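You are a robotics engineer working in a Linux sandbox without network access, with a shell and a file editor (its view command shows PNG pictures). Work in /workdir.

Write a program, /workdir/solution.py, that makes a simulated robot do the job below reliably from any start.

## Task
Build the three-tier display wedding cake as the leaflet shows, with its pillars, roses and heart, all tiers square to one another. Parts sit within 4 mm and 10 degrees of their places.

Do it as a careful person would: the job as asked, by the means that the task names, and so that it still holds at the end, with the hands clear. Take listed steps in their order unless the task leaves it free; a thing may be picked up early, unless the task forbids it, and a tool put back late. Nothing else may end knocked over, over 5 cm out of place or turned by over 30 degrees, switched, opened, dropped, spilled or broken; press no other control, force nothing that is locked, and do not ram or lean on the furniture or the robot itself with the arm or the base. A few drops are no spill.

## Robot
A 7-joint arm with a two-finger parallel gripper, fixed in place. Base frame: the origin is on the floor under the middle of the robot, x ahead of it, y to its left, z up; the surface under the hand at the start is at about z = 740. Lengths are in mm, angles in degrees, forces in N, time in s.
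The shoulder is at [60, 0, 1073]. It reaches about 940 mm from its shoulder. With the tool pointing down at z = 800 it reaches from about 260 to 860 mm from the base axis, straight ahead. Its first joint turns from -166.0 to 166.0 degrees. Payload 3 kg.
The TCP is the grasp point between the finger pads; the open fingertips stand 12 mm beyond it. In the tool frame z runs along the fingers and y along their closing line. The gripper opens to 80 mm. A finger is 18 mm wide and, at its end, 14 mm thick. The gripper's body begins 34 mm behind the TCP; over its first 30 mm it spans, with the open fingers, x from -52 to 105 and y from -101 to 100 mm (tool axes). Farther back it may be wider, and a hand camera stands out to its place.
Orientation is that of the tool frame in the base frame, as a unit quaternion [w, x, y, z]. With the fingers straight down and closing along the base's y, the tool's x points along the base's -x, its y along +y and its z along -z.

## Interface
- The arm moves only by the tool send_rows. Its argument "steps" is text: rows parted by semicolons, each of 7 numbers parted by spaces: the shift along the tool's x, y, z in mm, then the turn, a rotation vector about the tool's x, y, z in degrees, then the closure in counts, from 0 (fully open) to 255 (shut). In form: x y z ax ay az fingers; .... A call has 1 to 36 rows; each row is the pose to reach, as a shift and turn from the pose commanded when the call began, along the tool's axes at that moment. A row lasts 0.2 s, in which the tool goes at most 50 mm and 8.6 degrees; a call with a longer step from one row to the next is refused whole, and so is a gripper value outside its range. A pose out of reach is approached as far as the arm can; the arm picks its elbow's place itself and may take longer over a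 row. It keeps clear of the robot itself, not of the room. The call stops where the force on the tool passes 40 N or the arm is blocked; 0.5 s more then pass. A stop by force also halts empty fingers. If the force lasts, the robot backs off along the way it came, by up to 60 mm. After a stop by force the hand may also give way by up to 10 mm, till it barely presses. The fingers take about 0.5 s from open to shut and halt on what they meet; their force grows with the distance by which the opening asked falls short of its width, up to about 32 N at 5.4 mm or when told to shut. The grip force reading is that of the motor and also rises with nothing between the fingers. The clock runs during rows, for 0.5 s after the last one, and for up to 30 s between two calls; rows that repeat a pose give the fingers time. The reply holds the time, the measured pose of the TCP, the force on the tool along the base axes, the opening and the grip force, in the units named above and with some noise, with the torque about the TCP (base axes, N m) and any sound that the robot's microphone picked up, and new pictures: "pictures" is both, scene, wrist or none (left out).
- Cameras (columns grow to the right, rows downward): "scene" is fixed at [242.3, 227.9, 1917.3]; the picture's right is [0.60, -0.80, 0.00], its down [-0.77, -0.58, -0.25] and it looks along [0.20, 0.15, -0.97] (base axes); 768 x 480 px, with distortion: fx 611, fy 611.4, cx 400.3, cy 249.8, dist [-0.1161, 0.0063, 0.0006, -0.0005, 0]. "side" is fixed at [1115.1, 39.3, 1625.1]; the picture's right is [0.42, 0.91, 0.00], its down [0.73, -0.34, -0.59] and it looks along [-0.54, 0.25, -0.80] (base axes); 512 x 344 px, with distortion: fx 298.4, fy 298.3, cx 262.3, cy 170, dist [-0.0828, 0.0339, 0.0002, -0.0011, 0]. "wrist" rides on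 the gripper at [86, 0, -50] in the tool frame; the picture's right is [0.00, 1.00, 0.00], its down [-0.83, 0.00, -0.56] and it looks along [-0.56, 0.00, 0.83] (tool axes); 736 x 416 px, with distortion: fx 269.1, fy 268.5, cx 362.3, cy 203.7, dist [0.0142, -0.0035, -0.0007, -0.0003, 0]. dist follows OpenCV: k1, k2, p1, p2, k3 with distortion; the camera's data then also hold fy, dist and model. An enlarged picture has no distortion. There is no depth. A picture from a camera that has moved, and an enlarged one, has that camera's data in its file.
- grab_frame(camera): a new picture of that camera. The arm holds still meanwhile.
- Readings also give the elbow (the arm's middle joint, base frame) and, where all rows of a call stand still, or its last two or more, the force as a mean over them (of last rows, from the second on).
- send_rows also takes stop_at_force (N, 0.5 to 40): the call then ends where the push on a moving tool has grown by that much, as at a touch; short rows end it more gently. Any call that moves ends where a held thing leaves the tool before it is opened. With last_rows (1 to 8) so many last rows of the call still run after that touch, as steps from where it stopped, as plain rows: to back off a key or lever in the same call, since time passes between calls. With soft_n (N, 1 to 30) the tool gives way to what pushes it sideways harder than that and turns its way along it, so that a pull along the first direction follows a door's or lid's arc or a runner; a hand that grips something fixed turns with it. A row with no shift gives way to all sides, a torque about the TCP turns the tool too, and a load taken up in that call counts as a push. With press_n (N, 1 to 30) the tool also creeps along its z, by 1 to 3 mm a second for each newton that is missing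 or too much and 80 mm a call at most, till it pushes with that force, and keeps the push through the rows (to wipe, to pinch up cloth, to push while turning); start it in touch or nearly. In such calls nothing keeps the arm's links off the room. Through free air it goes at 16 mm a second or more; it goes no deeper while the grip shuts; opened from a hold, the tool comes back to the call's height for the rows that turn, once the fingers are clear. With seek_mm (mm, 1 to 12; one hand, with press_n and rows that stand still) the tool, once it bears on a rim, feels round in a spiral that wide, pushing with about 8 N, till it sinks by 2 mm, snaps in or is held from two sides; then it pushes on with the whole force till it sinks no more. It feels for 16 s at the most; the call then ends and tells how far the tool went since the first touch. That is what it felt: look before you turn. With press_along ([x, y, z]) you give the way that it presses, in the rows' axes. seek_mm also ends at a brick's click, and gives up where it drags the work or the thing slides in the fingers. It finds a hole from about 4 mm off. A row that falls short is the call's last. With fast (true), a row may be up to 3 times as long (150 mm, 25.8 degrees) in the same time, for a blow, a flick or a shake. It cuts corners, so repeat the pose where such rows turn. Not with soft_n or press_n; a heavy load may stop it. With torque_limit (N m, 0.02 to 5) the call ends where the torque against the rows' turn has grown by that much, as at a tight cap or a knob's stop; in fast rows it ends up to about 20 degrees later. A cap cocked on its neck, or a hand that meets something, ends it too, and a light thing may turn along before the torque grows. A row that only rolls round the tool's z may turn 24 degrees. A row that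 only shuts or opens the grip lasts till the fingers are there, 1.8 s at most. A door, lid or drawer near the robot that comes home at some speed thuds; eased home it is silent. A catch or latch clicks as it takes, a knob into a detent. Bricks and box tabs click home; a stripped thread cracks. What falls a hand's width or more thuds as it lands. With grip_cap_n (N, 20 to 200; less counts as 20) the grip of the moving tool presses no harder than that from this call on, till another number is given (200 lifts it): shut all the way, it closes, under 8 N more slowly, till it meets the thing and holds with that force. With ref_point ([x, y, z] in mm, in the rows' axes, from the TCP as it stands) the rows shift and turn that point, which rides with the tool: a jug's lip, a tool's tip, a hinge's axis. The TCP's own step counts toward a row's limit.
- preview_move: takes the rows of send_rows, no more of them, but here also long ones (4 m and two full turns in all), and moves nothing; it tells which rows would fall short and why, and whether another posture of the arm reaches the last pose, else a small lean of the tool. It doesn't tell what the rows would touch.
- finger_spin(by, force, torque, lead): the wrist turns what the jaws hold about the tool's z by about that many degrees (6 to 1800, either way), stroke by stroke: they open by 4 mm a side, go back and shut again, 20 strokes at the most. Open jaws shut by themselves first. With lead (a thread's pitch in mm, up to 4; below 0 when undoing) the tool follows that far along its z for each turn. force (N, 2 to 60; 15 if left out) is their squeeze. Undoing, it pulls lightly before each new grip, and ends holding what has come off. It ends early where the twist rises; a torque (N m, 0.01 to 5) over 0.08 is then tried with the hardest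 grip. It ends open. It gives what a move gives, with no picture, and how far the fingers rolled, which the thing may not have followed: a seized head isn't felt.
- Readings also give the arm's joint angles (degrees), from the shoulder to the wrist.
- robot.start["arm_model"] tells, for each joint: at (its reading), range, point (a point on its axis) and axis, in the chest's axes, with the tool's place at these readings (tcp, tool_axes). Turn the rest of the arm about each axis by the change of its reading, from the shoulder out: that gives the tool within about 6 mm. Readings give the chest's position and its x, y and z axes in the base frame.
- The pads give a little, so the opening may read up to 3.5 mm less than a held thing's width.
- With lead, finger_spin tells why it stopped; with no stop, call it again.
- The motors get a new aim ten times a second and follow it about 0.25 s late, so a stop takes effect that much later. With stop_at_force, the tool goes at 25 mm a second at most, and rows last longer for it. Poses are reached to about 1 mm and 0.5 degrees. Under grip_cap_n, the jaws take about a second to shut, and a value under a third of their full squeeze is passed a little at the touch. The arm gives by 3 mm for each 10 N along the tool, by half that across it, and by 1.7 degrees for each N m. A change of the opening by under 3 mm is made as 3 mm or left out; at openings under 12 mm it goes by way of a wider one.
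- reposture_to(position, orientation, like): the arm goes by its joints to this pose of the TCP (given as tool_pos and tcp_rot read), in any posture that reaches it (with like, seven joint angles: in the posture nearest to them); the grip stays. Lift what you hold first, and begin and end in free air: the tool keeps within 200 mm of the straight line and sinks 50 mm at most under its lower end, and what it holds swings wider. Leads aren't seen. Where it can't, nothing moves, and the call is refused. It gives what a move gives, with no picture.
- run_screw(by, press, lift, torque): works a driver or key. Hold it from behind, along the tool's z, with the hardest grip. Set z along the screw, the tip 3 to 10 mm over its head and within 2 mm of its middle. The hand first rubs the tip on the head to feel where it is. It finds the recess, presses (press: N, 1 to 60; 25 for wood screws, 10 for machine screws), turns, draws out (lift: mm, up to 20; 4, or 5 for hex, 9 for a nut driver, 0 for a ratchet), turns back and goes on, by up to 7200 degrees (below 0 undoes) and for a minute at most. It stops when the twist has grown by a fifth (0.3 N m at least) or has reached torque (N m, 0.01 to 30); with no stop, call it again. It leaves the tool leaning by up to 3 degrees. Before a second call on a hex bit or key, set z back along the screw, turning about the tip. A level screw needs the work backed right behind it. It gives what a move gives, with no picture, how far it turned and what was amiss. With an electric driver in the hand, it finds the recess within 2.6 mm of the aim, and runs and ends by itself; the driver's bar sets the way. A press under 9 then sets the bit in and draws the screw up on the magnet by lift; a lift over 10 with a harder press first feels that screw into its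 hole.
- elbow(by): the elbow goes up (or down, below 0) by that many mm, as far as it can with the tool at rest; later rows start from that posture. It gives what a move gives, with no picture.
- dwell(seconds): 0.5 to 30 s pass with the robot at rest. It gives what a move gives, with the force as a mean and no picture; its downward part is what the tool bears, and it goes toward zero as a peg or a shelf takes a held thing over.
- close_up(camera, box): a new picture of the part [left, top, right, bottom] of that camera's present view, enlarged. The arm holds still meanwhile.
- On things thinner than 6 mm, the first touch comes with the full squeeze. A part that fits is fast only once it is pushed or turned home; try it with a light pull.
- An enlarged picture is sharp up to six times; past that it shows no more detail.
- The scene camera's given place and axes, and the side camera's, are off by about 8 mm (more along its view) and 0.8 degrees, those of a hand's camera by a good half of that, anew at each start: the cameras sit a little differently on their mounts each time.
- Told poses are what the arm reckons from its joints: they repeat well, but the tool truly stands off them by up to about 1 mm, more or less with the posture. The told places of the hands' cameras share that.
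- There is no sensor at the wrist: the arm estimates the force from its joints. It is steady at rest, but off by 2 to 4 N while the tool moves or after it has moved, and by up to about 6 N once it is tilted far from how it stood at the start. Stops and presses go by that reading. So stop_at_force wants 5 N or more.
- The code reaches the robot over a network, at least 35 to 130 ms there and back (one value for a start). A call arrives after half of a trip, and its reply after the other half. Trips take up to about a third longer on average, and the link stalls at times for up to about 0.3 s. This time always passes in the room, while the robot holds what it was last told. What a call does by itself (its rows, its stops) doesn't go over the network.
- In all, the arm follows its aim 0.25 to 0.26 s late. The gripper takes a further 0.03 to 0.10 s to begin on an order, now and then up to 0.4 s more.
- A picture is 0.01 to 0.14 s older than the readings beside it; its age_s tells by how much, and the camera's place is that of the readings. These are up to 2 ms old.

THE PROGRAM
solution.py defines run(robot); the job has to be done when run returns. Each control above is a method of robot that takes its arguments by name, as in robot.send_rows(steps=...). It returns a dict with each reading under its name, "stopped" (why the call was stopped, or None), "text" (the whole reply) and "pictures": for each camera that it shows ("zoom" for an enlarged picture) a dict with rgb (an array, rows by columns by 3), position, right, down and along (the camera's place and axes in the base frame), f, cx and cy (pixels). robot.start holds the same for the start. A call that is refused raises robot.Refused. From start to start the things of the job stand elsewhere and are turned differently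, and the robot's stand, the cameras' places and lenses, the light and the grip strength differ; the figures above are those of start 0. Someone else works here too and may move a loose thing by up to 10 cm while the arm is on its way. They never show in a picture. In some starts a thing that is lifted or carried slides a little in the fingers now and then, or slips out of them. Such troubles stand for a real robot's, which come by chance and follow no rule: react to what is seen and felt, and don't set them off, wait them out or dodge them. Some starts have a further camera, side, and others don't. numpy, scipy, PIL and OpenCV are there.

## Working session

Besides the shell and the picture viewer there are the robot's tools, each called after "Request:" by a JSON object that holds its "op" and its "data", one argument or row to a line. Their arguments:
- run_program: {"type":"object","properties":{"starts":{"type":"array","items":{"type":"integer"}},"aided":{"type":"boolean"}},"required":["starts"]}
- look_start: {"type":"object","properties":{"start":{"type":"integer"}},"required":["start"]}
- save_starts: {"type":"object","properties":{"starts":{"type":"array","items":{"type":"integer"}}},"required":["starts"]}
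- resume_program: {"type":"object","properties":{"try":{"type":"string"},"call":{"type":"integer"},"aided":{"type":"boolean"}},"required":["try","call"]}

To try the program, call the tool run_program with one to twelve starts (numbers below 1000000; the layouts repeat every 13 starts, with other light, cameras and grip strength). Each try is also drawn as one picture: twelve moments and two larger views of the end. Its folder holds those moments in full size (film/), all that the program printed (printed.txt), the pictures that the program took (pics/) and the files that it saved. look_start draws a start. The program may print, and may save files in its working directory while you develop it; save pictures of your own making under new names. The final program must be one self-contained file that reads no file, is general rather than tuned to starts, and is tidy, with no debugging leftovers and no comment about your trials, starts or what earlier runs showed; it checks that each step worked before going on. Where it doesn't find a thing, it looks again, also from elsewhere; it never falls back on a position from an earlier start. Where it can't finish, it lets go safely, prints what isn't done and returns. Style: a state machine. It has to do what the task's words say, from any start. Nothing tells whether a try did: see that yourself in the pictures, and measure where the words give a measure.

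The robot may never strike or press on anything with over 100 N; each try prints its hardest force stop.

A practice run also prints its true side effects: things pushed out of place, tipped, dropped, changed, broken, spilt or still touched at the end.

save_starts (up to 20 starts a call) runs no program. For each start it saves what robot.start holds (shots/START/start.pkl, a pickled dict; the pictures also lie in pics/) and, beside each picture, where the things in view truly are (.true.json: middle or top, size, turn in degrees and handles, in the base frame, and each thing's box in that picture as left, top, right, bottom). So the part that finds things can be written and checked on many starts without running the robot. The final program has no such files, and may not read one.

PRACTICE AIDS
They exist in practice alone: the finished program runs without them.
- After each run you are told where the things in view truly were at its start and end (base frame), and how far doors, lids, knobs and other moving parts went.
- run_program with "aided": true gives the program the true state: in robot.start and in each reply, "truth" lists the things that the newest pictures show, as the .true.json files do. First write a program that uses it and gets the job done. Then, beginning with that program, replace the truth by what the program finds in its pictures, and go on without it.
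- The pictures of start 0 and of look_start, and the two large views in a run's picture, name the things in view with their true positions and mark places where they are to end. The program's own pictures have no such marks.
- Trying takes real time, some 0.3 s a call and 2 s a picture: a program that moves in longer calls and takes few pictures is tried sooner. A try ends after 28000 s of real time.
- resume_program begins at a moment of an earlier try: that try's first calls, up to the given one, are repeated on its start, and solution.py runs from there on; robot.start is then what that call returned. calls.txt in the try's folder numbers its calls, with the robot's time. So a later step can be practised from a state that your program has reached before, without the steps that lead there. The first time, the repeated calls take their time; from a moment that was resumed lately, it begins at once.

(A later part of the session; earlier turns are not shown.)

```bash
cd /workdir && ls && cat mk.sh && wc -l src/* dev/* && cat src/a_geom.py
```

```text
cal.pkl
cal0.py
cal1.py
dev
dims.py
lib.py
m2.py
m3.py
meas.py
mk.sh
mont.py
pics
rosedata.py
runs
shots
solution.py
src
start0
summ.py
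t.py
v
world.py
#!/bin/sh
cd /workdir; cat src/*.py > solution.py; for f in "$@"; do cat dev/$f.py >> solution.py; done; python3 -c "import solution"
  340 src/a_geom.py
  291 src/b_vision.py
  175 src/c_arm.py
  335 src/d_bench.py
  157 src/e_plan.py
   36 dev/base0.py
   19 dev/e1.py
   28 dev/e2.py
   15 dev/e3.py
   28 dev/e4.py
   20 dev/e5.py
   20 dev/kin0.py
   13 dev/log.py
   23 dev/s1.py
 1500 total
"""Builds the three-tier display cake of the leaflet.

Every part has a small solid model.  The models are fitted to the edges in the hand
camera's pictures, and the same models keep the hand clear of everything on the table.
A state machine takes the parts through locate, grasp, carry, set down and verify.
Lengths are in mm and angles in degrees; poses are 4 x 4 matrices in the base frame.
"""
from dataclasses import dataclass, field
from functools import cached_property, lru_cache

import cv2
import numpy as np
from scipy.optimize import least_squares
from scipy.spatial.transform import Rotation


# ---------------------------------------------------------------------------- geometry

def shift(x=0.0, y=0.0, z=0.0):
    pose = np.eye(4)
    pose[:3, 3] = x, y, z
    return pose


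def turn(x=0.0, y=0.0, z=0.0):
    """The pose of a rotation vector."""
    pose = np.eye(4)
    pose[:3, :3] = cv2.Rodrigues(np.radians(np.array([x, y, z], float)))[0]
    return pose


def rotation_vector(pose):
    return Rotation.from_matrix(pose[:3, :3]).as_rotvec(degrees=True)


def inverse(pose):
    result = np.eye(4)
    result[:3, :3] = pose[:3, :3].T
    result[:3, 3] = -pose[:3, 3] @ pose[:3, :3]
    return result


def transform(pose, points):
    return np.asarray(points) @ pose[:3, :3].T + pose[:3, 3]


def placed(pose, position):
    """The pose's orientation at another position."""
    result = pose.copy()
    result[:3, 3] = position
    return result


def length(vectors):
    return np.linalg.norm(vectors, axis=-1)


def unit(vectors):
    return vectors / np.maximum(length(vectors), 1e-9)[..., None]


def angle_between(a, b):
    return np.degrees(np.arccos(np.clip(unit(np.asarray(a)) @ unit(np.asarray(b)), -1, 1)))


def bearing(vector):
    return np.degrees(np.arctan2(vector[1], vector[0]))


def tilt(pose):
    return angle_between(pose[:3, 2], UP)


def swing(a, b):
    """The shortest rotation that takes direction a to direction b."""
    axis = np.cross(a, b)
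    return turn(*(unit(axis) if length(axis) > 1e-9 else np.array([1.0, 0, 0])) * angle_between(a, b))


def along_loop(corners, spacing):
    """Evenly spaced points of a closed polygon, and its direction at each."""
    sides = np.roll(corners, -1, 0) - corners
    ends = np.cumsum(length(sides))
    count = max(int(ends[-1] / spacing), 8)
    run = (np.arange(count) + 0.5) * ends[-1] / count
    side = np.searchsorted(ends, run)
    way = unit(sides[side])
    return corners[side] + sides[side] - way * (ends[side] - run)[:, None], way


UP = np.array([0.0, 0.0, 1.0])
DOWNWARD = np.diag([-1.0, 1.0, -1.0, 1.0])


# ------------------------------------------------------------------------------ models

class Solid:
    """A convex piece: a rectangle (or a point) with a rim whose width changes along z.

    The profile lists (z, rim).  With one entry the piece is a flat mark, such as the mouth
    of a hole.  The colour names how its outline stands out; None means it is not fitted.
    """

    def __init__(self, colour, profile, half=(0, 0), frame=np.eye(4)):
        self.colour, self.half, self.frame, self.back = colour, np.array(half, float), frame, inverse(frame)
        self.z, self.rim = np.array(profile, float).T
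        self.flat = len(self.z) == 1
        angles = np.radians(np.arange(4.5, 360, 9))
        ways = np.stack([np.cos(angles), np.sin(angles)], 1)
        self.rings = [transform(frame, np.c_[np.sign(ways) * half + ways * rim * 1.002, np.full(len(ways), z)])
                      for z, rim in profile]
        self.corners = np.vstack(self.rings)
        self.middle = self.corners.mean(0)
        self.radius = length(self.corners - self.middle).max()

    def distance(self, points):
        x, y, z = transform(self.back, points).T
        x, y = abs(x) - self.half[0], abs(y) - self.half[1]
        side = np.hypot(np.maximum(x, 0), np.maximum(y, 0)) + np.minimum(np.maximum(x, y), 0)
        side -= np.interp(z, self.z, self.rim)
        end = np.maximum(self.z[0] - z, z - self.z[-1])
        return np.hypot(np.maximum(side, 0), np.maximum(end, 0)) + np.minimum(np.maximum(side, end), 0)

    def skin(self, spacing):
        """Points all over the surface."""
        size = 2 * (self.half + self.rim.max())
        steps = [np.linspace(-s / 2, s / 2, int(s / spacing) + 2) for s in size]
        heights = np.linspace(self.z[0], self.z[-1], int(np.ptp(self.z) / spacing) + 2)
        points = transform(self.frame, np.stack(np.meshgrid(*steps, heights[[0, -1]]), -1).reshape(-1, 3))
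        rings = np.array(self.rings)
        walls = [along_loop(np.apply_along_axis(lambda c: np.interp(z, self.z, c), 0, rings), spacing)[0]
                 for z in heights]
        return np.vstack([points[self.distance(points) < 0.5]] + walls)


def disc(colour, diameter, low, high, frame=np.eye(4)):
    return Solid(colour, [(low, diameter / 2), (high, diameter / 2)], frame=frame)


def box(x, y, z, colour=None, corner=0.5, frame=np.eye(4)):
    return Solid(colour, [(z[0], corner), (z[1], corner)], (np.ptp(x) / 2 - corner, np.ptp(y) / 2 - corner),
                 frame @ shift(np.mean(x), np.mean(y)))


def block(side, low, high, corner, colour=None):
    return box((-side / 2, side / 2), (-side / 2, side / 2), (low, high), colour, corner)


def face(colour, width, depth, z, corner, frame=np.eye(4)):
    return Solid(colour, [(z, corner)], (width / 2 - corner, depth / 2 - corner), frame)


def holes(diameter, places, z):
    return [Solid("dark", [(z, diameter / 2)], frame=shift(x, y)) for x, y in places]


def peg(colour, diameter, depth):
    return Solid(colour, [(-depth, diameter / 2 - 1.5), (1.5 - depth, diameter / 2), (0, diameter / 2)])


def corners_at(offset):
    return [(offset, offset), (-offset, offset), (-offset, -offset), (offset, -offset)]


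def sides_at(offset):
    return [(0, offset), (-offset, 0), (offset, 0), (0, -offset)]


@dataclass(eq=False)
class Grip:
    """Where a part is pinched.  The roll is that of the closing line from the part's y, the
    slant that of the fingers from the part's axis, and the rise how much higher they may hold."""
    point: tuple
    width: float
    rolls: tuple = tuple(range(0, 360, 15))
    most_slant: float = 180
    best_slant: float = 0
    most_rise: float = 11


@dataclass(eq=False)
class Kind:
    """A sort of thing.  Its origin is the middle of the face that it is seated on."""
    name: str
    solids: list
    grips: list = field(default_factory=list)
    depth: float = 0          # how far it goes into, or onto, its seat
    square: bool = False      # whether its turn about z matters
    rest_tilt: float = 0      # how it lies on a level surface
    colours: tuple = ()       # what it is picked out by, if it is small

    def __post_init__(self):
        self.body = [solid for solid in self.solids if not solid.flat]
        self.corners = np.vstack([solid.corners for solid in self.solids])
        self.middle = (self.corners.min(0) + self.corners.max(0)) / 2
        self.radius = length(self.corners - self.middle).max()

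    @cached_property
    def skin(self):
        return np.vstack([solid.skin(8) for solid in self.body])


@dataclass(eq=False)
class Thing:
    kind: Kind
    pose: np.ndarray
    seat: object = None       # the seat that it stands in, if any

    @property
    def middle(self):
        return transform(self.pose, self.kind.middle)

    @property
    def corners(self):
        return transform(self.pose, self.kind.corners)

    def distance(self, points):
        local = transform(inverse(self.pose), points)
        return np.min([solid.distance(local) for solid in self.kind.body], 0)


@dataclass(eq=False)
class Seat:
    """A place for a part on another thing: on the cake, or else in the rack."""
    kind: Kind
    holder: Thing
    point: tuple

    @property
    def pose(self):
        return self.holder.pose @ shift(*self.point)

    @property
    def on_cake(self):
        return self.holder.kind is not RACK


def pillar(name, foot, depth, width, shaft, height, pin):
    solids = [peg("white", foot, depth), disc("white", width, 0, 5), disc(None, shaft + 2, 5, 7),
              Solid("white", [(7, shaft / 2), (height - 7, shaft / 2 - 0.5)]),
              disc(None, shaft + 1, height - 7, height - 5),
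              disc("white", width, height - 5, height),
              Solid("white", [(height, pin / 2), (height + 6.5, pin / 2), (height + 9, 1.5)])]
    return Kind(name, solids, [Grip((0, 0, height - 2.5), width)], depth, rest_tilt=90, colours=("white",))


def plate(name, side, thickness, offset, bore, boss, height):
    top = thickness + height
    solids = [block(side, 0, thickness, 6), face("white", side - 0.4, side - 0.4, thickness, 6.5),
              Solid("white", [(thickness, boss / 2), (top - 2.5, boss / 2), (top, boss / 2 - 2.5)])]
    return Kind(name, solids + holes(bore, corners_at(offset), thickness),
                [Grip((0, 0, thickness + 15), boss, most_slant=30, most_rise=6)], 9, True)


def tier(side, low, high):
    return [Solid(None, [(low, 7), (high - 3.5, 7), (high, 3.5)], (side / 2 - 7,) * 2),
            block(side + 5, low, low + 15, 7), face("white", side - 1.2, side - 1.2, high - 1.5, 7)]


ACROSS = turn(x=90)
QUARTERS = (0, 90, 180, 270)
TABLE_SIZE = 1200, 800

TABLE = Kind("table", [box((-600, 600), (-400, 400), (-40, 0)), face("wood", *TABLE_SIZE, 0, 1)])
WALLS = Kind("walls", [box((-700, -600), (-1200, 500), (-100, 1000)), box((-700, 1200), (400, 500), (-100, 1000)),
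                       box((-700, 1200), (150, 400), (350, 1000))])
LEAFLET = Kind("leaflet", [box((-210, 210), (0, 297), (-8, 0), frame=turn(x=60)),
                           face("white", 420, 297, 0, 1, turn(x=60) @ shift(y=148.5))])
MAT = Kind("mat", [block(320, 0, 8, 10), face("teal", 320, 320, 8, 10)], square=True)
RACK = Kind("rack", [block(256, 0, 32, 6), face("brown", 256, 256, 32, 6)], square=True)
BOTTOM_TIER = Kind("bottom tier", [block(240, 0, 10, 6)] + tier(190, 10, 74) + holes(15.8, corners_at(69), 74)
                   + holes(11, sides_at(72), 74), square=True)
MIDDLE_TIER = Kind("middle tier", tier(120, 0, 50) + holes(34.2, [(0, 0)], 50) + holes(13.5, corners_at(40), 50),
                   [Grip((x, y, 44), 48, rolls, most_slant=0, most_rise=0) for (x, y), rolls in
                    zip(sides_at(36), [(0, 180), (90, 270), (90, 270), (0, 180)])], 25, True)
TOP_TIER = Kind("top tier", tier(56, 0, 42) + holes(19.9, [(0, 0)], 42), [Grip((0, 0, 33), 56, QUARTERS, most_slant=30, most_rise=6)], 23, True)
LARGE_PLATE = plate("large plate", 160, 6, 69, 8.4, 30, 25)
SMALL_PLATE = plate("small plate", 100, 5, 40, 7.5, 16, 22.5)
LONG_PILLAR = pillar("long pillar", 12, 25, 21, 16, 62, 7)
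SHORT_PILLAR = pillar("short pillar", 10, 20, 19, 14, 48, 6)
SMALL_ROSE = Kind("small rose", [peg("white", 7, 20), disc("green", 26, 0, 3),
                                 Solid("pink", [(3, 10), (8, 15), (14, 16.5), (19, 14), (22, 8)])],
                  [Grip((0, 0, 13), 33, best_slant=-20)], 20, rest_tilt=90, colours=("pink", "green"))
LARGE_ROSE = Kind("large rose", [peg("white", 30, 16), disc("green", 38, 0, 3),
                                 Solid("red", [(3, 14), (11, 21), (19, 23), (26, 19), (30, 11)])],
                  [Grip((0, 0, 18), 46, best_slant=-15)], 16, rest_tilt=90, colours=("red", "green"))
HEART = Kind("heart", [peg("gold", 16, 14), disc("gold", 25.6, 0, 4.5),
                       disc("gold", 25.6, -4, 4, shift(11.8, 0, 35.4) @ ACROSS),
                       disc("gold", 25.6, -4, 4, shift(-11.8, 0, 35.4) @ ACROSS),
                       box((-14, 14), (-14, 14), (-4, 4), "gold", frame=shift(z=25.4) @ ACROSS @ turn(z=45))],
             [Grip((0, 0, 37), 8, (0, 180)), Grip((0, 0, 35.4), 49, (90, 270))], 14, True, 101, ("gold",))

# The leaflet's steps: the part, what it goes on, and where.
STEPS = [(SMALL_ROSE, BOTTOM_TIER, [(x, y, 74) for x, y in sides_at(72)]),
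         (LONG_PILLAR, BOTTOM_TIER, [(x, y, 74) for x, y in corners_at(69)]),
         (LARGE_PLATE, BOTTOM_TIER, [(0, 0, 74 + 62)]),
         (MIDDLE_TIER, LARGE_PLATE, [(0, 0, 6)]),
         (LARGE_ROSE, MIDDLE_TIER, [(0, 0, 50)]),
         (SHORT_PILLAR, MIDDLE_TIER, [(x, y, 50) for x, y in corners_at(40)]),
         (SMALL_PLATE, MIDDLE_TIER, [(0, 0, 50 + 48)]),
         (TOP_TIER, SMALL_PLATE, [(0, 0, 5)]),
         (HEART, TOP_TIER, [(0, 0, 42)])]
RACK_HOLES = ([(kind, (x, y, 32)) for kind, y in ((LONG_PILLAR, 96), (SHORT_PILLAR, 32), (SMALL_ROSE, -96))
               for x in (-96, -32, 32, 96)] + [(LARGE_ROSE, (-45, -32, 32)), (HEART, (45, -32, 32))])


@lru_cache(maxsize=None)
def fingers(opening):
    """The two fingers, in the tool frame."""
    near = opening / 2
    return Kind("fingers", [box((-width, width), (near, near + thickness), z, frame=side)
                            for side in (turn(), turn(z=180))
                            for width, thickness, z in ((9, 14, (0, 12)), (10, 20, (-14, 0)), (10.5, 28, (-34, -14)))])


PALM = Kind("palm", [box((-20, 20), (-101, 101), (-50, -34), corner=8), disc(None, 160, -145, -120),
                     box((-31, 31), (-101, 101), (-110, -50), corner=15), box((-52, -28), (-18, 18), (-78, -38)),
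                     box((80, 106), (-14, 14), (-75, -43)), box((30, 85), (-12, 12), (-95, -60))])


def hand_skin(opening):
    return np.vstack([PALM.skin, fingers(round(opening)).skin])


def clearances(poses, points, things, most):
    """For each pose, how far the points (given in its frame) stay from the things, up to most."""
    poses = np.asarray(poses)
    cloud = (points @ poses[:, :3, :3].transpose(0, 2, 1) + poses[:, None, :3, 3]).astype(np.float32)
    low, high = cloud.min(1), cloud.max(1)
    result = np.full(len(poses), float(most))
    for thing in things:
        for solid in thing.kind.body:
            corners = transform(thing.pose, solid.corners)
            start, end = corners.min(0) - most, corners.max(0) + most
            close = np.flatnonzero(((high > start) & (low < end)).all(1))
            pose, point = np.nonzero(((cloud[close] > start) & (cloud[close] < end)).all(2))
            if len(pose):
                local = transform(inverse(thing.pose), cloud[close[pose], point])
                np.minimum.at(result, close[pose], solid.distance(local))
    return result
```

```bash
cd /workdir && cat src/b_vision.py src/c_arm.py
```

```text
# ------------------------------------------------------------------------------ vision

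# How each colour stands out from its surroundings in (brightness, redness, blueness).
CONTRAST = {"dark": (-1, 0, 0), "white": (0.6, 0, 1.5), "pink": (0, 1, 1.5), "red": (0, 1, 0.5),
            "green": (0, -2, -0.5), "gold": (0, 0, -1.5), "teal": (0, -2, 0), "brown": (-1, 1.5, 0),
            "wood": (0, 0.5, -1.5)}
# Each colour's (redness, blueness), less that of the table.
TINT = {"wood": (0, 0), "brown": (0.16, -0.08), "teal": (-0.36, 0.14), "white": (-0.12, 0.16), "pink": (0.35, 0.3),
        "red": (0.95, 0.4), "green": (-0.32, -0.24), "gold": (0.12, -0.55)}
# How far petals and leaves stray from their model.
ROUGHNESS = {"pink": 1.0, "red": 1.3, "green": 2.0}


def likeness(tints, colour):
    """From -1 to 1: how much nearer the tints are to this colour than to any other."""
    gaps = {name: length(tints - np.float32(tint)) for name, tint in TINT.items()}
    own = gaps.pop(colour)
    return np.clip((np.min(list(gaps.values()), 0) - own) / 0.1, -1, 1)


def hidden_from(eye, points, things, skip=None):
    """Which points have one of the things between them and the eye."""
    ways, reach = unit(eye - points), length(eye - points)
    blocked = np.zeros(len(points), bool)
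    for thing in filter(None, things):
        start, way = transform(inverse(thing.pose), points), ways @ thing.pose[:3, :3]
        for solid in thing.kind.body:
            run = np.clip(((solid.middle - start) * way).sum(1), 0, reach)
            near = np.flatnonzero(~blocked & (length(start + way * run[:, None] - solid.middle) < solid.radius))
            if solid is not skip and len(near):
                run = np.maximum(run[near] - solid.radius, 1.5)
                for _ in range(12):
                    gap = solid.distance(start[near] + way[near] * run[:, None])
                    blocked[near] |= gap < 0
                    run = np.minimum(run + np.maximum(gap, 1.5), reach[near])
    return blocked


class View:
    """A picture with its camera's pose, and the things that may hide others in it."""

    def __init__(self, picture, hand=None):
        self.told = shift(*picture["position"])
        axes = np.array([picture["right"], picture["down"], picture["along"]]).T
        self.told[:3, :3] = Rotation.from_matrix(axes).as_matrix()
        self.pose, self.hand = self.told, hand
        self.focal = np.array([picture["f"], picture.get("fy", picture["f"])])
        self.centre = np.array([picture["cx"], picture["cy"]])
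        self.lens = picture.get("dist")
        self.rgb = np.asarray(picture["rgb"])
        self.size = np.array(self.rgb.shape[1::-1])
        smooth = cv2.GaussianBlur(self.rgb.astype(np.float32), (0, 0), 0.7) + 12
        self.features = np.dstack([smooth.mean(2), np.log(smooth[..., 0] / smooth[..., 1]),
                                   np.log(smooth[..., 2] / smooth[..., 1])])

    @property
    def eye(self):
        return self.pose[:3, 3]

    def project(self, points, pose=None):
        local = transform(inverse(self.pose if pose is None else pose), points)
        ray = np.clip(local[..., :2] / np.maximum(local[..., 2:], 1), -1.6, 1.6)
        if self.lens is not None:
            k1, k2, p1, p2 = self.lens[:4]
            square = (ray ** 2).sum(-1, keepdims=True)
            ray = ray * (1 + k1 * square + k2 * square ** 2 + 2 * (ray @ [p2, p1])[..., None]) + square * [p2, p1]
        return ray * self.focal + self.centre

    def pixels_per_mm(self, points):
        return self.focal[0] / np.maximum((points - self.eye) @ self.pose[:3, 2], 1)

    def shows(self, pixels, margin=2):
        return ((pixels > margin) & (pixels < self.size - 1 - margin)).all(-1)

    def sample(self, pixels, image=None):
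        image = self.features if image is None else image
        return cv2.remap(image, pixels.astype(np.float32), None, cv2.INTER_LINEAR, borderMode=cv2.BORDER_REPLICATE)

    def heights(self, things):
        """For each pixel, the top of the highest thing or finger that it shows."""
        image = np.zeros(self.rgb.shape[:2], np.float32)
        pieces = [transform(thing.pose, solid.corners) for thing in filter(None, [*things, self.hand])
                  for solid in thing.kind.body]
        for corners in sorted(pieces, key=lambda corners: corners[:, 2].max()):
            hull = cv2.convexHull(np.int32(np.round(self.project(corners))))
            cv2.fillConvexPoly(image, hull, corners[:, 2].max())
        return cv2.dilate(image, np.ones((5, 5)))

    def flatten(self, grid, things=()):
        """The features at the points of a grid, and where no finger or higher thing is in the way."""
        pixels = self.project(grid)
        return self.sample(pixels), self.shows(pixels) & (self.sample(pixels, self.heights(things)) < grid[..., 2])

    def outline(self, thing, others):
        """The thing's visible edge points, a row each: place and direction in its own frame,
        contrast and roughness."""
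        eye = transform(inverse(thing.pose), self.eye)
        rows = [np.zeros((0, 10))]
        for solid in thing.kind.solids:
            if solid.colour is None or solid.flat and transform(solid.back, eye)[2] < solid.z[0]:
                continue
            loop = solid.corners
            if not solid.flat:
                pixels = self.project(transform(thing.pose, loop)).astype(np.float32)
                loop = loop[cv2.convexHull(pixels, clockwise=True, returnPoints=False)[:, 0]]
            points, ways = along_loop(loop, max(1.2, np.ptp(loop, axis=0).max() / 30))
            keep = ~hidden_from(self.eye, transform(thing.pose, points), [thing], solid)
            for other in thing.kind.body:
                if other is not solid and not solid.flat:
                    keep &= other.distance(points) > 0.3
            look = np.tile([*CONTRAST[solid.colour], ROUGHNESS.get(solid.colour, 0)], (len(points), 1))
            rows.append(np.hstack([points, ways, look])[keep])
        rows = np.vstack(rows)
        points = transform(thing.pose, rows[:, :3])
        return rows[self.shows(self.project(points)) & ~hidden_from(self.eye, points, [*others, self.hand])]

    def find_edges(self, pose, outline, reach):
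        """Looks across the outline for the likeliest edges.  Gives their pixels, their normals,
        their merits from 0 to 1 and the picture's scale at each."""
        points, contrasts = transform(pose, outline[:, :3]), outline[:, None, 6:9]
        pixels, scale = self.project(points), self.pixels_per_mm(points)
        along = unit(self.project(transform(pose, outline[:, :3] + 0.1 * outline[:, 3:6])) - pixels)
        normals = along[:, ::-1] * [-1, 1]
        step = np.maximum(np.maximum(reach, 2 * outline[:, 9]) * scale / 12, 0.35)
        offsets = np.arange(-14, 15)
        lines = pixels[:, None] + normals[:, None] * (step[:, None] * offsets)[..., None]
        sideways = (along * np.maximum(0.4 * scale, 1)[:, None])[:, None]
        profile = np.mean([self.sample(lines + k * sideways) for k in (-1, -0.5, 0, 0.5, 1)], 0)
        change = (profile[:, :-2] - profile[:, 2:]) * np.maximum(1.2 / step, 1)[:, None, None]
        change[..., 0] /= profile[..., 0].mean(1, keepdims=True)
        change[outline[:, 9] > 0, :, 0] *= 0.2
        strength = np.maximum((change * contrasts).sum(2), 0) + 0.5 * length(change)
        before, here, after = strength[:, :-2], strength[:, 1:-1], strength[:, 2:]
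        merit = np.where((here >= before) & (here > after), here / (here + 0.2), 0)
        best = np.argmax(merit * np.exp(-0.5 * (offsets[2:-2] / 8) ** 2), 1)
        before, here, after, merit = (a[np.arange(len(best)), best] for a in (before, here, after, merit))
        between = np.clip(0.5 * (after - before) / np.maximum(2 * here - before - after, 1e-9), -1, 1)
        return pixels + normals * ((offsets[2:-2][best] + between) * step)[:, None], normals, merit, scale


def nudged(pose, change, pivot, axes=np.eye(3)):
    """The pose shifted by change[:3] and turned by change[3:] about the pivot, both in the given axes."""
    return shift(*(pivot + axes @ change[:3])) @ turn(*(axes @ change[3:])) @ shift(*-pivot) @ pose


def fit(thing, views, others, spread, reaches=(3, 1.5, 0.8), axes=np.eye(3)):
    """Fits a thing to the edges in the views, held near its pose by the spread of each of its
    six freedoms.  Gives the pose and the share of its outline that lies on edges, which is NaN
    if too little of it shows."""
    change, pivot = np.zeros(6), thing.middle
    spread = np.array(spread, float)
    for reach in reaches:
        trial = Thing(thing.kind, nudged(thing.pose, change, pivot, axes))
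        outlines = [(view, view.outline(trial, others)) for view in views]
        seen = [(view, outline, *view.find_edges(trial.pose, outline, reach))
                for view, outline in outlines if len(outline) > 5]
        if sum(len(s[1]) for s in seen) < 20:
            return thing.pose, np.nan

        def misses(change):
            pose = nudged(thing.pose, change, pivot, axes)
            return np.concatenate([((view.project(transform(pose, outline[:, :3])) - found) * normals).sum(1) / scale
                                   for view, outline, found, normals, _, scale in seen])

        merit = np.concatenate([s[4] for s in seen])
        grain = np.concatenate([np.maximum(np.maximum(reach / 5, s[1][:, 9]), 0.5 / s[5]) for s in seen])
        slopes = np.stack([misses(change + 0.01 * step) for step in np.eye(6)], 1)
        base = misses(change)
        slopes, miss, start = (slopes - base[:, None]) / 0.01, base, change
        for widen in (4, 2, 1, 1, 1, 1):
            weight = merit / ((widen * grain) ** 2 + miss ** 2) * min(1, 60 * len(seen) / len(miss))
            change = start + np.linalg.solve(slopes.T * weight @ slopes + np.diag(spread ** -2),
                                             -slopes.T * weight @ base - start / spread ** 2)
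            miss = base + slopes @ (change - start)
    return nudged(thing.pose, change, pivot, axes), float(np.mean((merit > 0.2) & (abs(miss) < 2.5 * grain)))


def level_grid(area, size, cell):
    """Points that cover a level rectangle about the pose area."""
    x, y = np.meshgrid(*(np.arange(-side / 2, side / 2, cell) for side in size))
    return transform(area, np.stack([x, y, np.zeros_like(x)], -1)).astype(np.float32)


def find_level(kind, views, area, size, cell, turns):
    """Matches a kind's flat marks all over a rectangle of its support: the best pose and its score."""
    marks = [solid for solid in kind.solids if solid.flat]
    height = marks[0].corners[:, 2].min()
    grid = level_grid(area @ shift(z=height), size, cell)
    slopes, count = np.zeros((2, *grid.shape[:2]), np.float32), np.zeros(grid.shape[:2], np.float32)
    for view in views:
        image, counts = view.flatten(grid)
        image[..., 0] = np.log(image[..., 0])
        image = cv2.GaussianBlur(image @ np.float32(CONTRAST[marks[0].colour]), (0, 0), 1.2)
        slope = np.array(np.gradient(image)[::-1])
        slopes += counts * slope / (np.hypot(*slope) + 0.02)
        count += counts
    slopes /= count + 0.5
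    points, normals = [], []
    for mark in marks:
        point, way = along_loop(mark.corners, cell)
        level = point[:, 2] < height + 2
        points.append(point[level])
        normals.append(np.cross(UP, way[level]) * (-1 if mark.colour == "dark" else 1))
    points, normals = np.vstack(points), np.vstack(normals)
    reach = int(length(points[:, :2]).max() / cell) + 1
    best = -np.inf, None
    for yaw in turns:
        columns, rows = np.round(transform(turn(z=yaw), points)[:, :2] / cell).astype(int).T + reach
        score = 0
        for slope, part in zip(slopes, transform(turn(z=yaw), normals).T):
            kernel = np.zeros((2 * reach + 1,) * 2, np.float32)
            np.add.at(kernel, (rows, columns), part / len(points))
            score = score + cv2.filter2D(slope, -1, kernel, borderType=cv2.BORDER_CONSTANT)
        if score.max() > best[0]:
            place = grid[np.unravel_index(score.argmax(), score.shape)]
            best = float(score.max()), placed(area @ turn(z=yaw), place - height * UP)
    return best[::-1]


def match(kind, views, others, table_tint, poses, offsets):
    """Scores a part's colours and outline in each of the poses (all with the same middle),
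    shifted by each of the offsets.  A perfect match in all views scores about 1."""
    middle = transform(poses[0], kind.middle)
    solids = [solid for solid in kind.body if solid.colour]
    colours = sorted({solid.colour for solid in solids})
    cell = kind.radius / 24
    slack = int(1.3 * length(offsets).max() / cell) + 2
    scores, area = np.zeros((len(poses), len(offsets))), 0
    for view in views:
        plane = placed(view.pose, middle)
        back, depth = inverse(view.pose), (middle - view.eye) @ view.pose[:3, 2]

        def cells(points):
            local = transform(back, points)
            return (local[..., :2] * depth / local[..., 2:] - transform(back, middle)[:2]) / cell

        grid = level_grid(plane, [(64 + 2 * slack) * cell] * 2, cell)
        pixels = view.project(grid)
        blur = max(0.4 * cell * view.pixels_per_mm(middle), 0.3)
        image = view.sample(pixels, cv2.GaussianBlur(view.features, (0, 0), blur))
        image[..., 0] = np.log(image[..., 0])
        edges = length(np.hypot(*np.gradient(image, axis=(0, 1))))
        edges = cv2.GaussianBlur(edges / (edges + 0.04), (0, 0), 0.7)
        layers = np.dstack([likeness(image[..., 1:] - table_tint, colour) for colour in colours]
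                           + [2 * (edges - edges.mean())])
        higher = [thing for thing in others if thing.corners[:, 2].max() > middle[2]]
        lifted = (grid + 12 * unit(view.eye - grid)).reshape(-1, 3)
        layers[hidden_from(view.eye, lifted, [*higher, view.hand]).reshape(grid.shape[:2]) | ~view.shows(pixels)] = 0
        columns, rows = np.clip(np.round(cells(middle + offsets)).astype(int) + slack, 0, 2 * slack).T
        for index, pose in enumerate(poses):
            labels, rise = np.zeros((64, 64), np.uint8), transform(inverse(pose), view.eye)[2]
            for solid in sorted(solids, key=lambda solid: -abs(solid.middle[2] - rise)):
                hull = cv2.convexHull(np.int32(16 * (cells(transform(pose, solid.corners)) + 32)))
                cv2.fillConvexPoly(labels, hull, 1 + colours.index(solid.colour), shift=4)
            rim = (labels > 0) & (cv2.erode(labels, np.ones((2, 2))) == 0)
            template = np.dstack([labels == 1 + k for k in range(len(colours))] + [rim]).astype(np.float32)
            scores[index] += cv2.matchTemplate(layers.astype(np.float32), template, cv2.TM_CCORR)[rows, columns]
            area += np.count_nonzero(labels) / len(poses)
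    return scores / area


def lattice(reach, step):
    """Points of a cubic grid within a ball."""
    line = np.arange(-(reach // step), reach // step + 1) * step
    points = np.stack(np.meshgrid(line, line, line), -1).reshape(-1, 3)
    return points[length(points) <= reach]


def find_loose(kind, views, others, table_tint, near):
    """The pose of a small part that lies any way round near a point, and how well it fits (up to 2)."""
    rank = np.arange(160) + 0.5
    poses = [turn(z=137.508 * k) @ turn(y=np.degrees(np.arccos(1 - k / 80))) @ turn(z=roll)
             for k in rank for roll in (range(0, 180, 36) if kind.square else [0])]
    offsets = lattice(kind.radius, kind.radius / 12)
    tweaks = [turn(*way) for way in lattice(12, 6 if kind.square else 4.5) if kind.square or way[2] == 0]
    centred = shift(*-kind.middle)
    scores = match(kind, views, others, table_tint, [shift(*near) @ pose @ centred for pose in poses], offsets)
    results = []
    for index in np.argsort(-scores.max(1)):
        if all(angle_between(poses[index][:3, 2], other[0][:3, 2]) > 35 for other in results):
            middle, fine = near + offsets[scores[index].argmax()], lattice(kind.radius / 6, kind.radius / 24)
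            trials = [shift(*middle) @ poses[index] @ tweak @ centred for tweak in tweaks]
            score = match(kind, views, others, table_tint, trials, fine)
            trial, offset = np.unravel_index(score.argmax(), score.shape)
            pose, share = fit(Thing(kind, shift(*fine[offset]) @ trials[trial]), views, others, (2, 2, 2, 6, 6, 6))
            results.append((pose, score.max() + np.nan_to_num(share)))
            if len(results) == 3:
                break
    return max(results, key=lambda result: result[1])


# --------------------------------------------------------------------------------- arm

class Trouble(Exception):
    """A move or a check did not go as planned."""


def hand_pose(state):
    """The tool's pose from its position, its lean about the base's x and y, and its yaw."""
    return shift(*state[:3]) @ turn(*state[3:5]) @ turn(z=state[5]) @ DOWNWARD


def hand_state(pose):
    lean = swing(-UP, pose[:3, 2])
    return np.r_[pose[:3, 3], rotation_vector(lean)[:2], bearing((inverse(lean) @ pose @ DOWNWARD)[:3, 0])]


def lean_of(pose):
    return 180 - tilt(pose)


class Arm:
    """The robot's readings, kinematics and moves."""

    LINK_RADII = np.array([62, 58, 105, 95, 90, 95])

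    def __init__(self, robot):
        self.robot, start = robot, robot.start
        model, chest = start["arm_model"], shift(*start["chest position"])
        chest[:3, :3] = np.array(start["chest axes"]).T
        self.zero, self.limits = np.array(model["at"]), np.array(model["range"])
        self.points, self.axes = transform(chest, model["point"]), unit(np.array(model["axis"]) @ chest[:3, :3].T)
        self.tool = shift(*model["tcp"])
        self.tool[:3, :3] = Rotation.from_matrix(np.array(model["tool_axes"]).T).as_matrix()
        self.tool = chest @ self.tool
        self.closure = 0
        self.read(start)

    def read(self, reply):
        w, x, y, z = reply["tcp_rot"]
        self.pose = shift(*reply["tool_pos"])
        self.pose[:3, :3] = Rotation.from_quat([x, y, z, w]).as_matrix()
        self.joints, self.opening = np.array(reply["joint angles"]), reply["gripper_width"]
        self.force = np.array(reply["ft_force"])

    def frames(self, joints):
        """The tool's pose, and a point and the direction of each joint's axis."""
        pose, points, axes = np.eye(4), [], []
        for point, axis, angle in zip(self.points, self.axes, joints - self.zero):
            points.append(transform(pose, point))
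            axes.append(pose[:3, :3] @ axis)
            step = turn(*axis * angle)
            step[:3, 3] = point - step[:3, :3] @ point
            pose = pose @ step
        return pose @ self.tool, np.array(points), np.array(axes)

    def solve(self, joints, goal, rounds, margin, raise_elbow=0.0):
        """The joints at the goal, reached by least motion; None if out of reach or near a limit."""
        for _ in range(rounds):
            pose, points, axes = self.frames(joints)
            error = np.r_[(goal - pose)[:3, 3] / 300, cv2.Rodrigues(goal[:3, :3] @ pose[:3, :3].T)[0][:, 0]]
            if length(error) < 0.003:
                free = np.minimum(joints - self.limits[:, 0], self.limits[:, 1] - joints)
                return joints if free.min() > margin and joints[3] > 22 + margin else None
            slopes = np.vstack([np.cross(axes, pose[:3, 3] - points).T / 300, axes.T])
            undo = slopes.T @ np.linalg.inv(slopes @ slopes.T + 1e-4 * np.eye(6))
            wish = -raise_elbow * joints[2] * np.eye(7)[2]
            step = np.degrees(undo @ error) + wish - undo @ slopes @ wish
            joints = joints + step * min(1, 20 / abs(step).max())
        return None

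    def posture(self, goal):
        """The joints at the goal with the elbow up, or None."""
        heading, (low, high) = bearing(goal[:3, 3]), self.limits[6]
        roll = (heading - hand_state(goal)[5] - (low + high) / 2 + 180) % 360 + (low + high) / 2 - 180
        return self.solve(np.array([heading, 10, 0, 115, 0, 55, roll]), goal, 20, 14, 1.0)

    def link_clearances(self, postures, things):
        """For each posture, how far the wrist, the forearm and the elbow stay from the things."""
        centres = []
        for joints in postures:
            pose, points, _ = self.frames(joints)
            centres += [*transform(pose, [(0, 0, -200), (0, 0, -245)]), *np.linspace(points[5], points[3], 4)]
        gaps = np.min([thing.distance(np.array(centres)) for thing in things], 0)
        return (gaps.reshape(len(postures), -1) - self.LINK_RADII).min(1)

    def route(self, goal, things, skin):
        """Legs of closely spaced poses that lead to the goal, as low as they clear the things."""
        start, end = hand_state(self.pose), hand_state(goal)
        goal_joints = self.posture(goal)
        if goal_joints is None:
            return None
        rolled = (goal_joints - self.joints) @ [1, 0, 0, 0, 0, 0, -1]
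        end[5] += 360 * round((start[5] + rolled - end[5]) / 360)
        ends = np.minimum(clearances([self.pose, goal], skin, things, 15), 15) - 1.5
        top = max(start[2], end[2])
        detours = [[]]
        for height in top + np.array([0, 35, 75, 130, 200]):
            first, last = np.r_[start[:2], height, start[3:]], np.r_[end[:2], height, end[3:]]
            middle = (first[:3] + last[:3]) / 2
            inner = np.r_[unit(unit(middle[:2]) + unit(things[0].middle[:2])) * 480, height]
            detours += [[first, *via, last] for via in (
                [], [np.r_[middle, start[3:]]], [np.r_[middle, end[3:]]],
                [np.r_[inner, 0, 0, start[5]], np.r_[inner, 0, 0, end[5]]])]
        for detour in detours:
            corners = [start, *detour, end]
            legs = [np.linspace(a, b, 3 * int(np.ceil(max(length((b - a)[:3]) / 39, (length((b - a)[3:5])
                    + abs(b - a)[5]) / 7.8, 1e-3))) + 1)[1:] for a, b in zip(corners, corners[1:])
                    if abs(b - a).max() > 0 or not detour]
            states = np.vstack([start, *legs])
            run = np.cumsum(length(np.diff(states, axis=0) * [1, 1, 0, 2, 2, 2]))
            wanted = np.minimum(np.minimum(ends[0] + 0.1 * run, ends[1] + 0.1 * (run[-1] - run)), 14)
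            poses = [hand_pose(state) for state in states[1:]]
            if (clearances(poses, skin, things, 15) >= wanted).all() and self.can_follow(poses[2::3], things):
                return [[hand_pose(state) for state in leg[2::3]] for leg in legs]
        return None

    def can_follow(self, poses, things):
        postures = [self.joints]
        for pose in poses:
            postures.append(self.solve(postures[-1], pose, 6, 3))
            if postures[-1] is None:
                return False
        gaps = self.link_clearances(postures, things)
        return gaps.min() >= min(8, gaps[0] - 3)

    def follow(self, poses, **options):
        """Goes through the poses, a row each.  False if the robot stopped on the way."""
        for first in range(0, len(poses), 36):
            steps = [inverse(self.pose) @ pose for pose in poses[first:first + 36]]
            rows = [" ".join(f"{value:.2f}" for value in (*step[:3, 3], *rotation_vector(step))) + f" {self.closure}"
                    for step in steps]
            reply = self.robot.send_rows(steps=";".join(rows), **options)
            self.read(reply)
            if reply["stopped"]:
                return False
        return True

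    def glide(self, goal, step=25.0, rest=1, **options):
        """Goes straight to the goal, in rows of that many mm."""
        way, spin = (goal - self.pose)[:3, 3], rotation_vector(goal @ inverse(self.pose))
        count = int(max(length(way) / step, length(spin) / min(step, 7))) + 1
        shares = np.minimum(np.arange(1, count + rest + 1) / count, 1)
        return self.follow([placed(turn(*spin * share) @ self.pose, self.pose[:3, 3] + way * share)
                            for share in shares], **options)

    def rise(self, height, step=25.0, **options):
        return self.glide(shift(z=height) @ self.pose, step, **options)

    def settle(self, goal):
        """Corrects the pose till the tool stands at the goal."""
        for _ in range(4):
            miss = inverse(self.pose) @ goal
            if length(miss[:3, 3]) < 0.35 and length(rotation_vector(miss)) < 0.3:
                break
            if not self.glide(goal, 8):
                raise Trouble("the arm was stopped")

    def travel(self, goal, things, skin):
        """Goes to the goal round the things."""
        if abs(self.joints[2]) > 15:
            self.read(self.robot.elbow(by=200))
        legs = self.route(goal, things, skin)
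        if legs is None:
            raise Trouble("no free way for the arm")
        if not self.follow([pose for leg in legs for pose in leg + leg[-1:]] + [goal]):
            raise Trouble("the arm was stopped on its way")

    def open_to(self, width):
        self.closure = int(np.clip(round(255 * (1 - width / 80)), 0, 255))
        self.follow([self.pose] * 4, grip_cap_n=GRIP_FORCE)


GRIP_FORCE = 20
```

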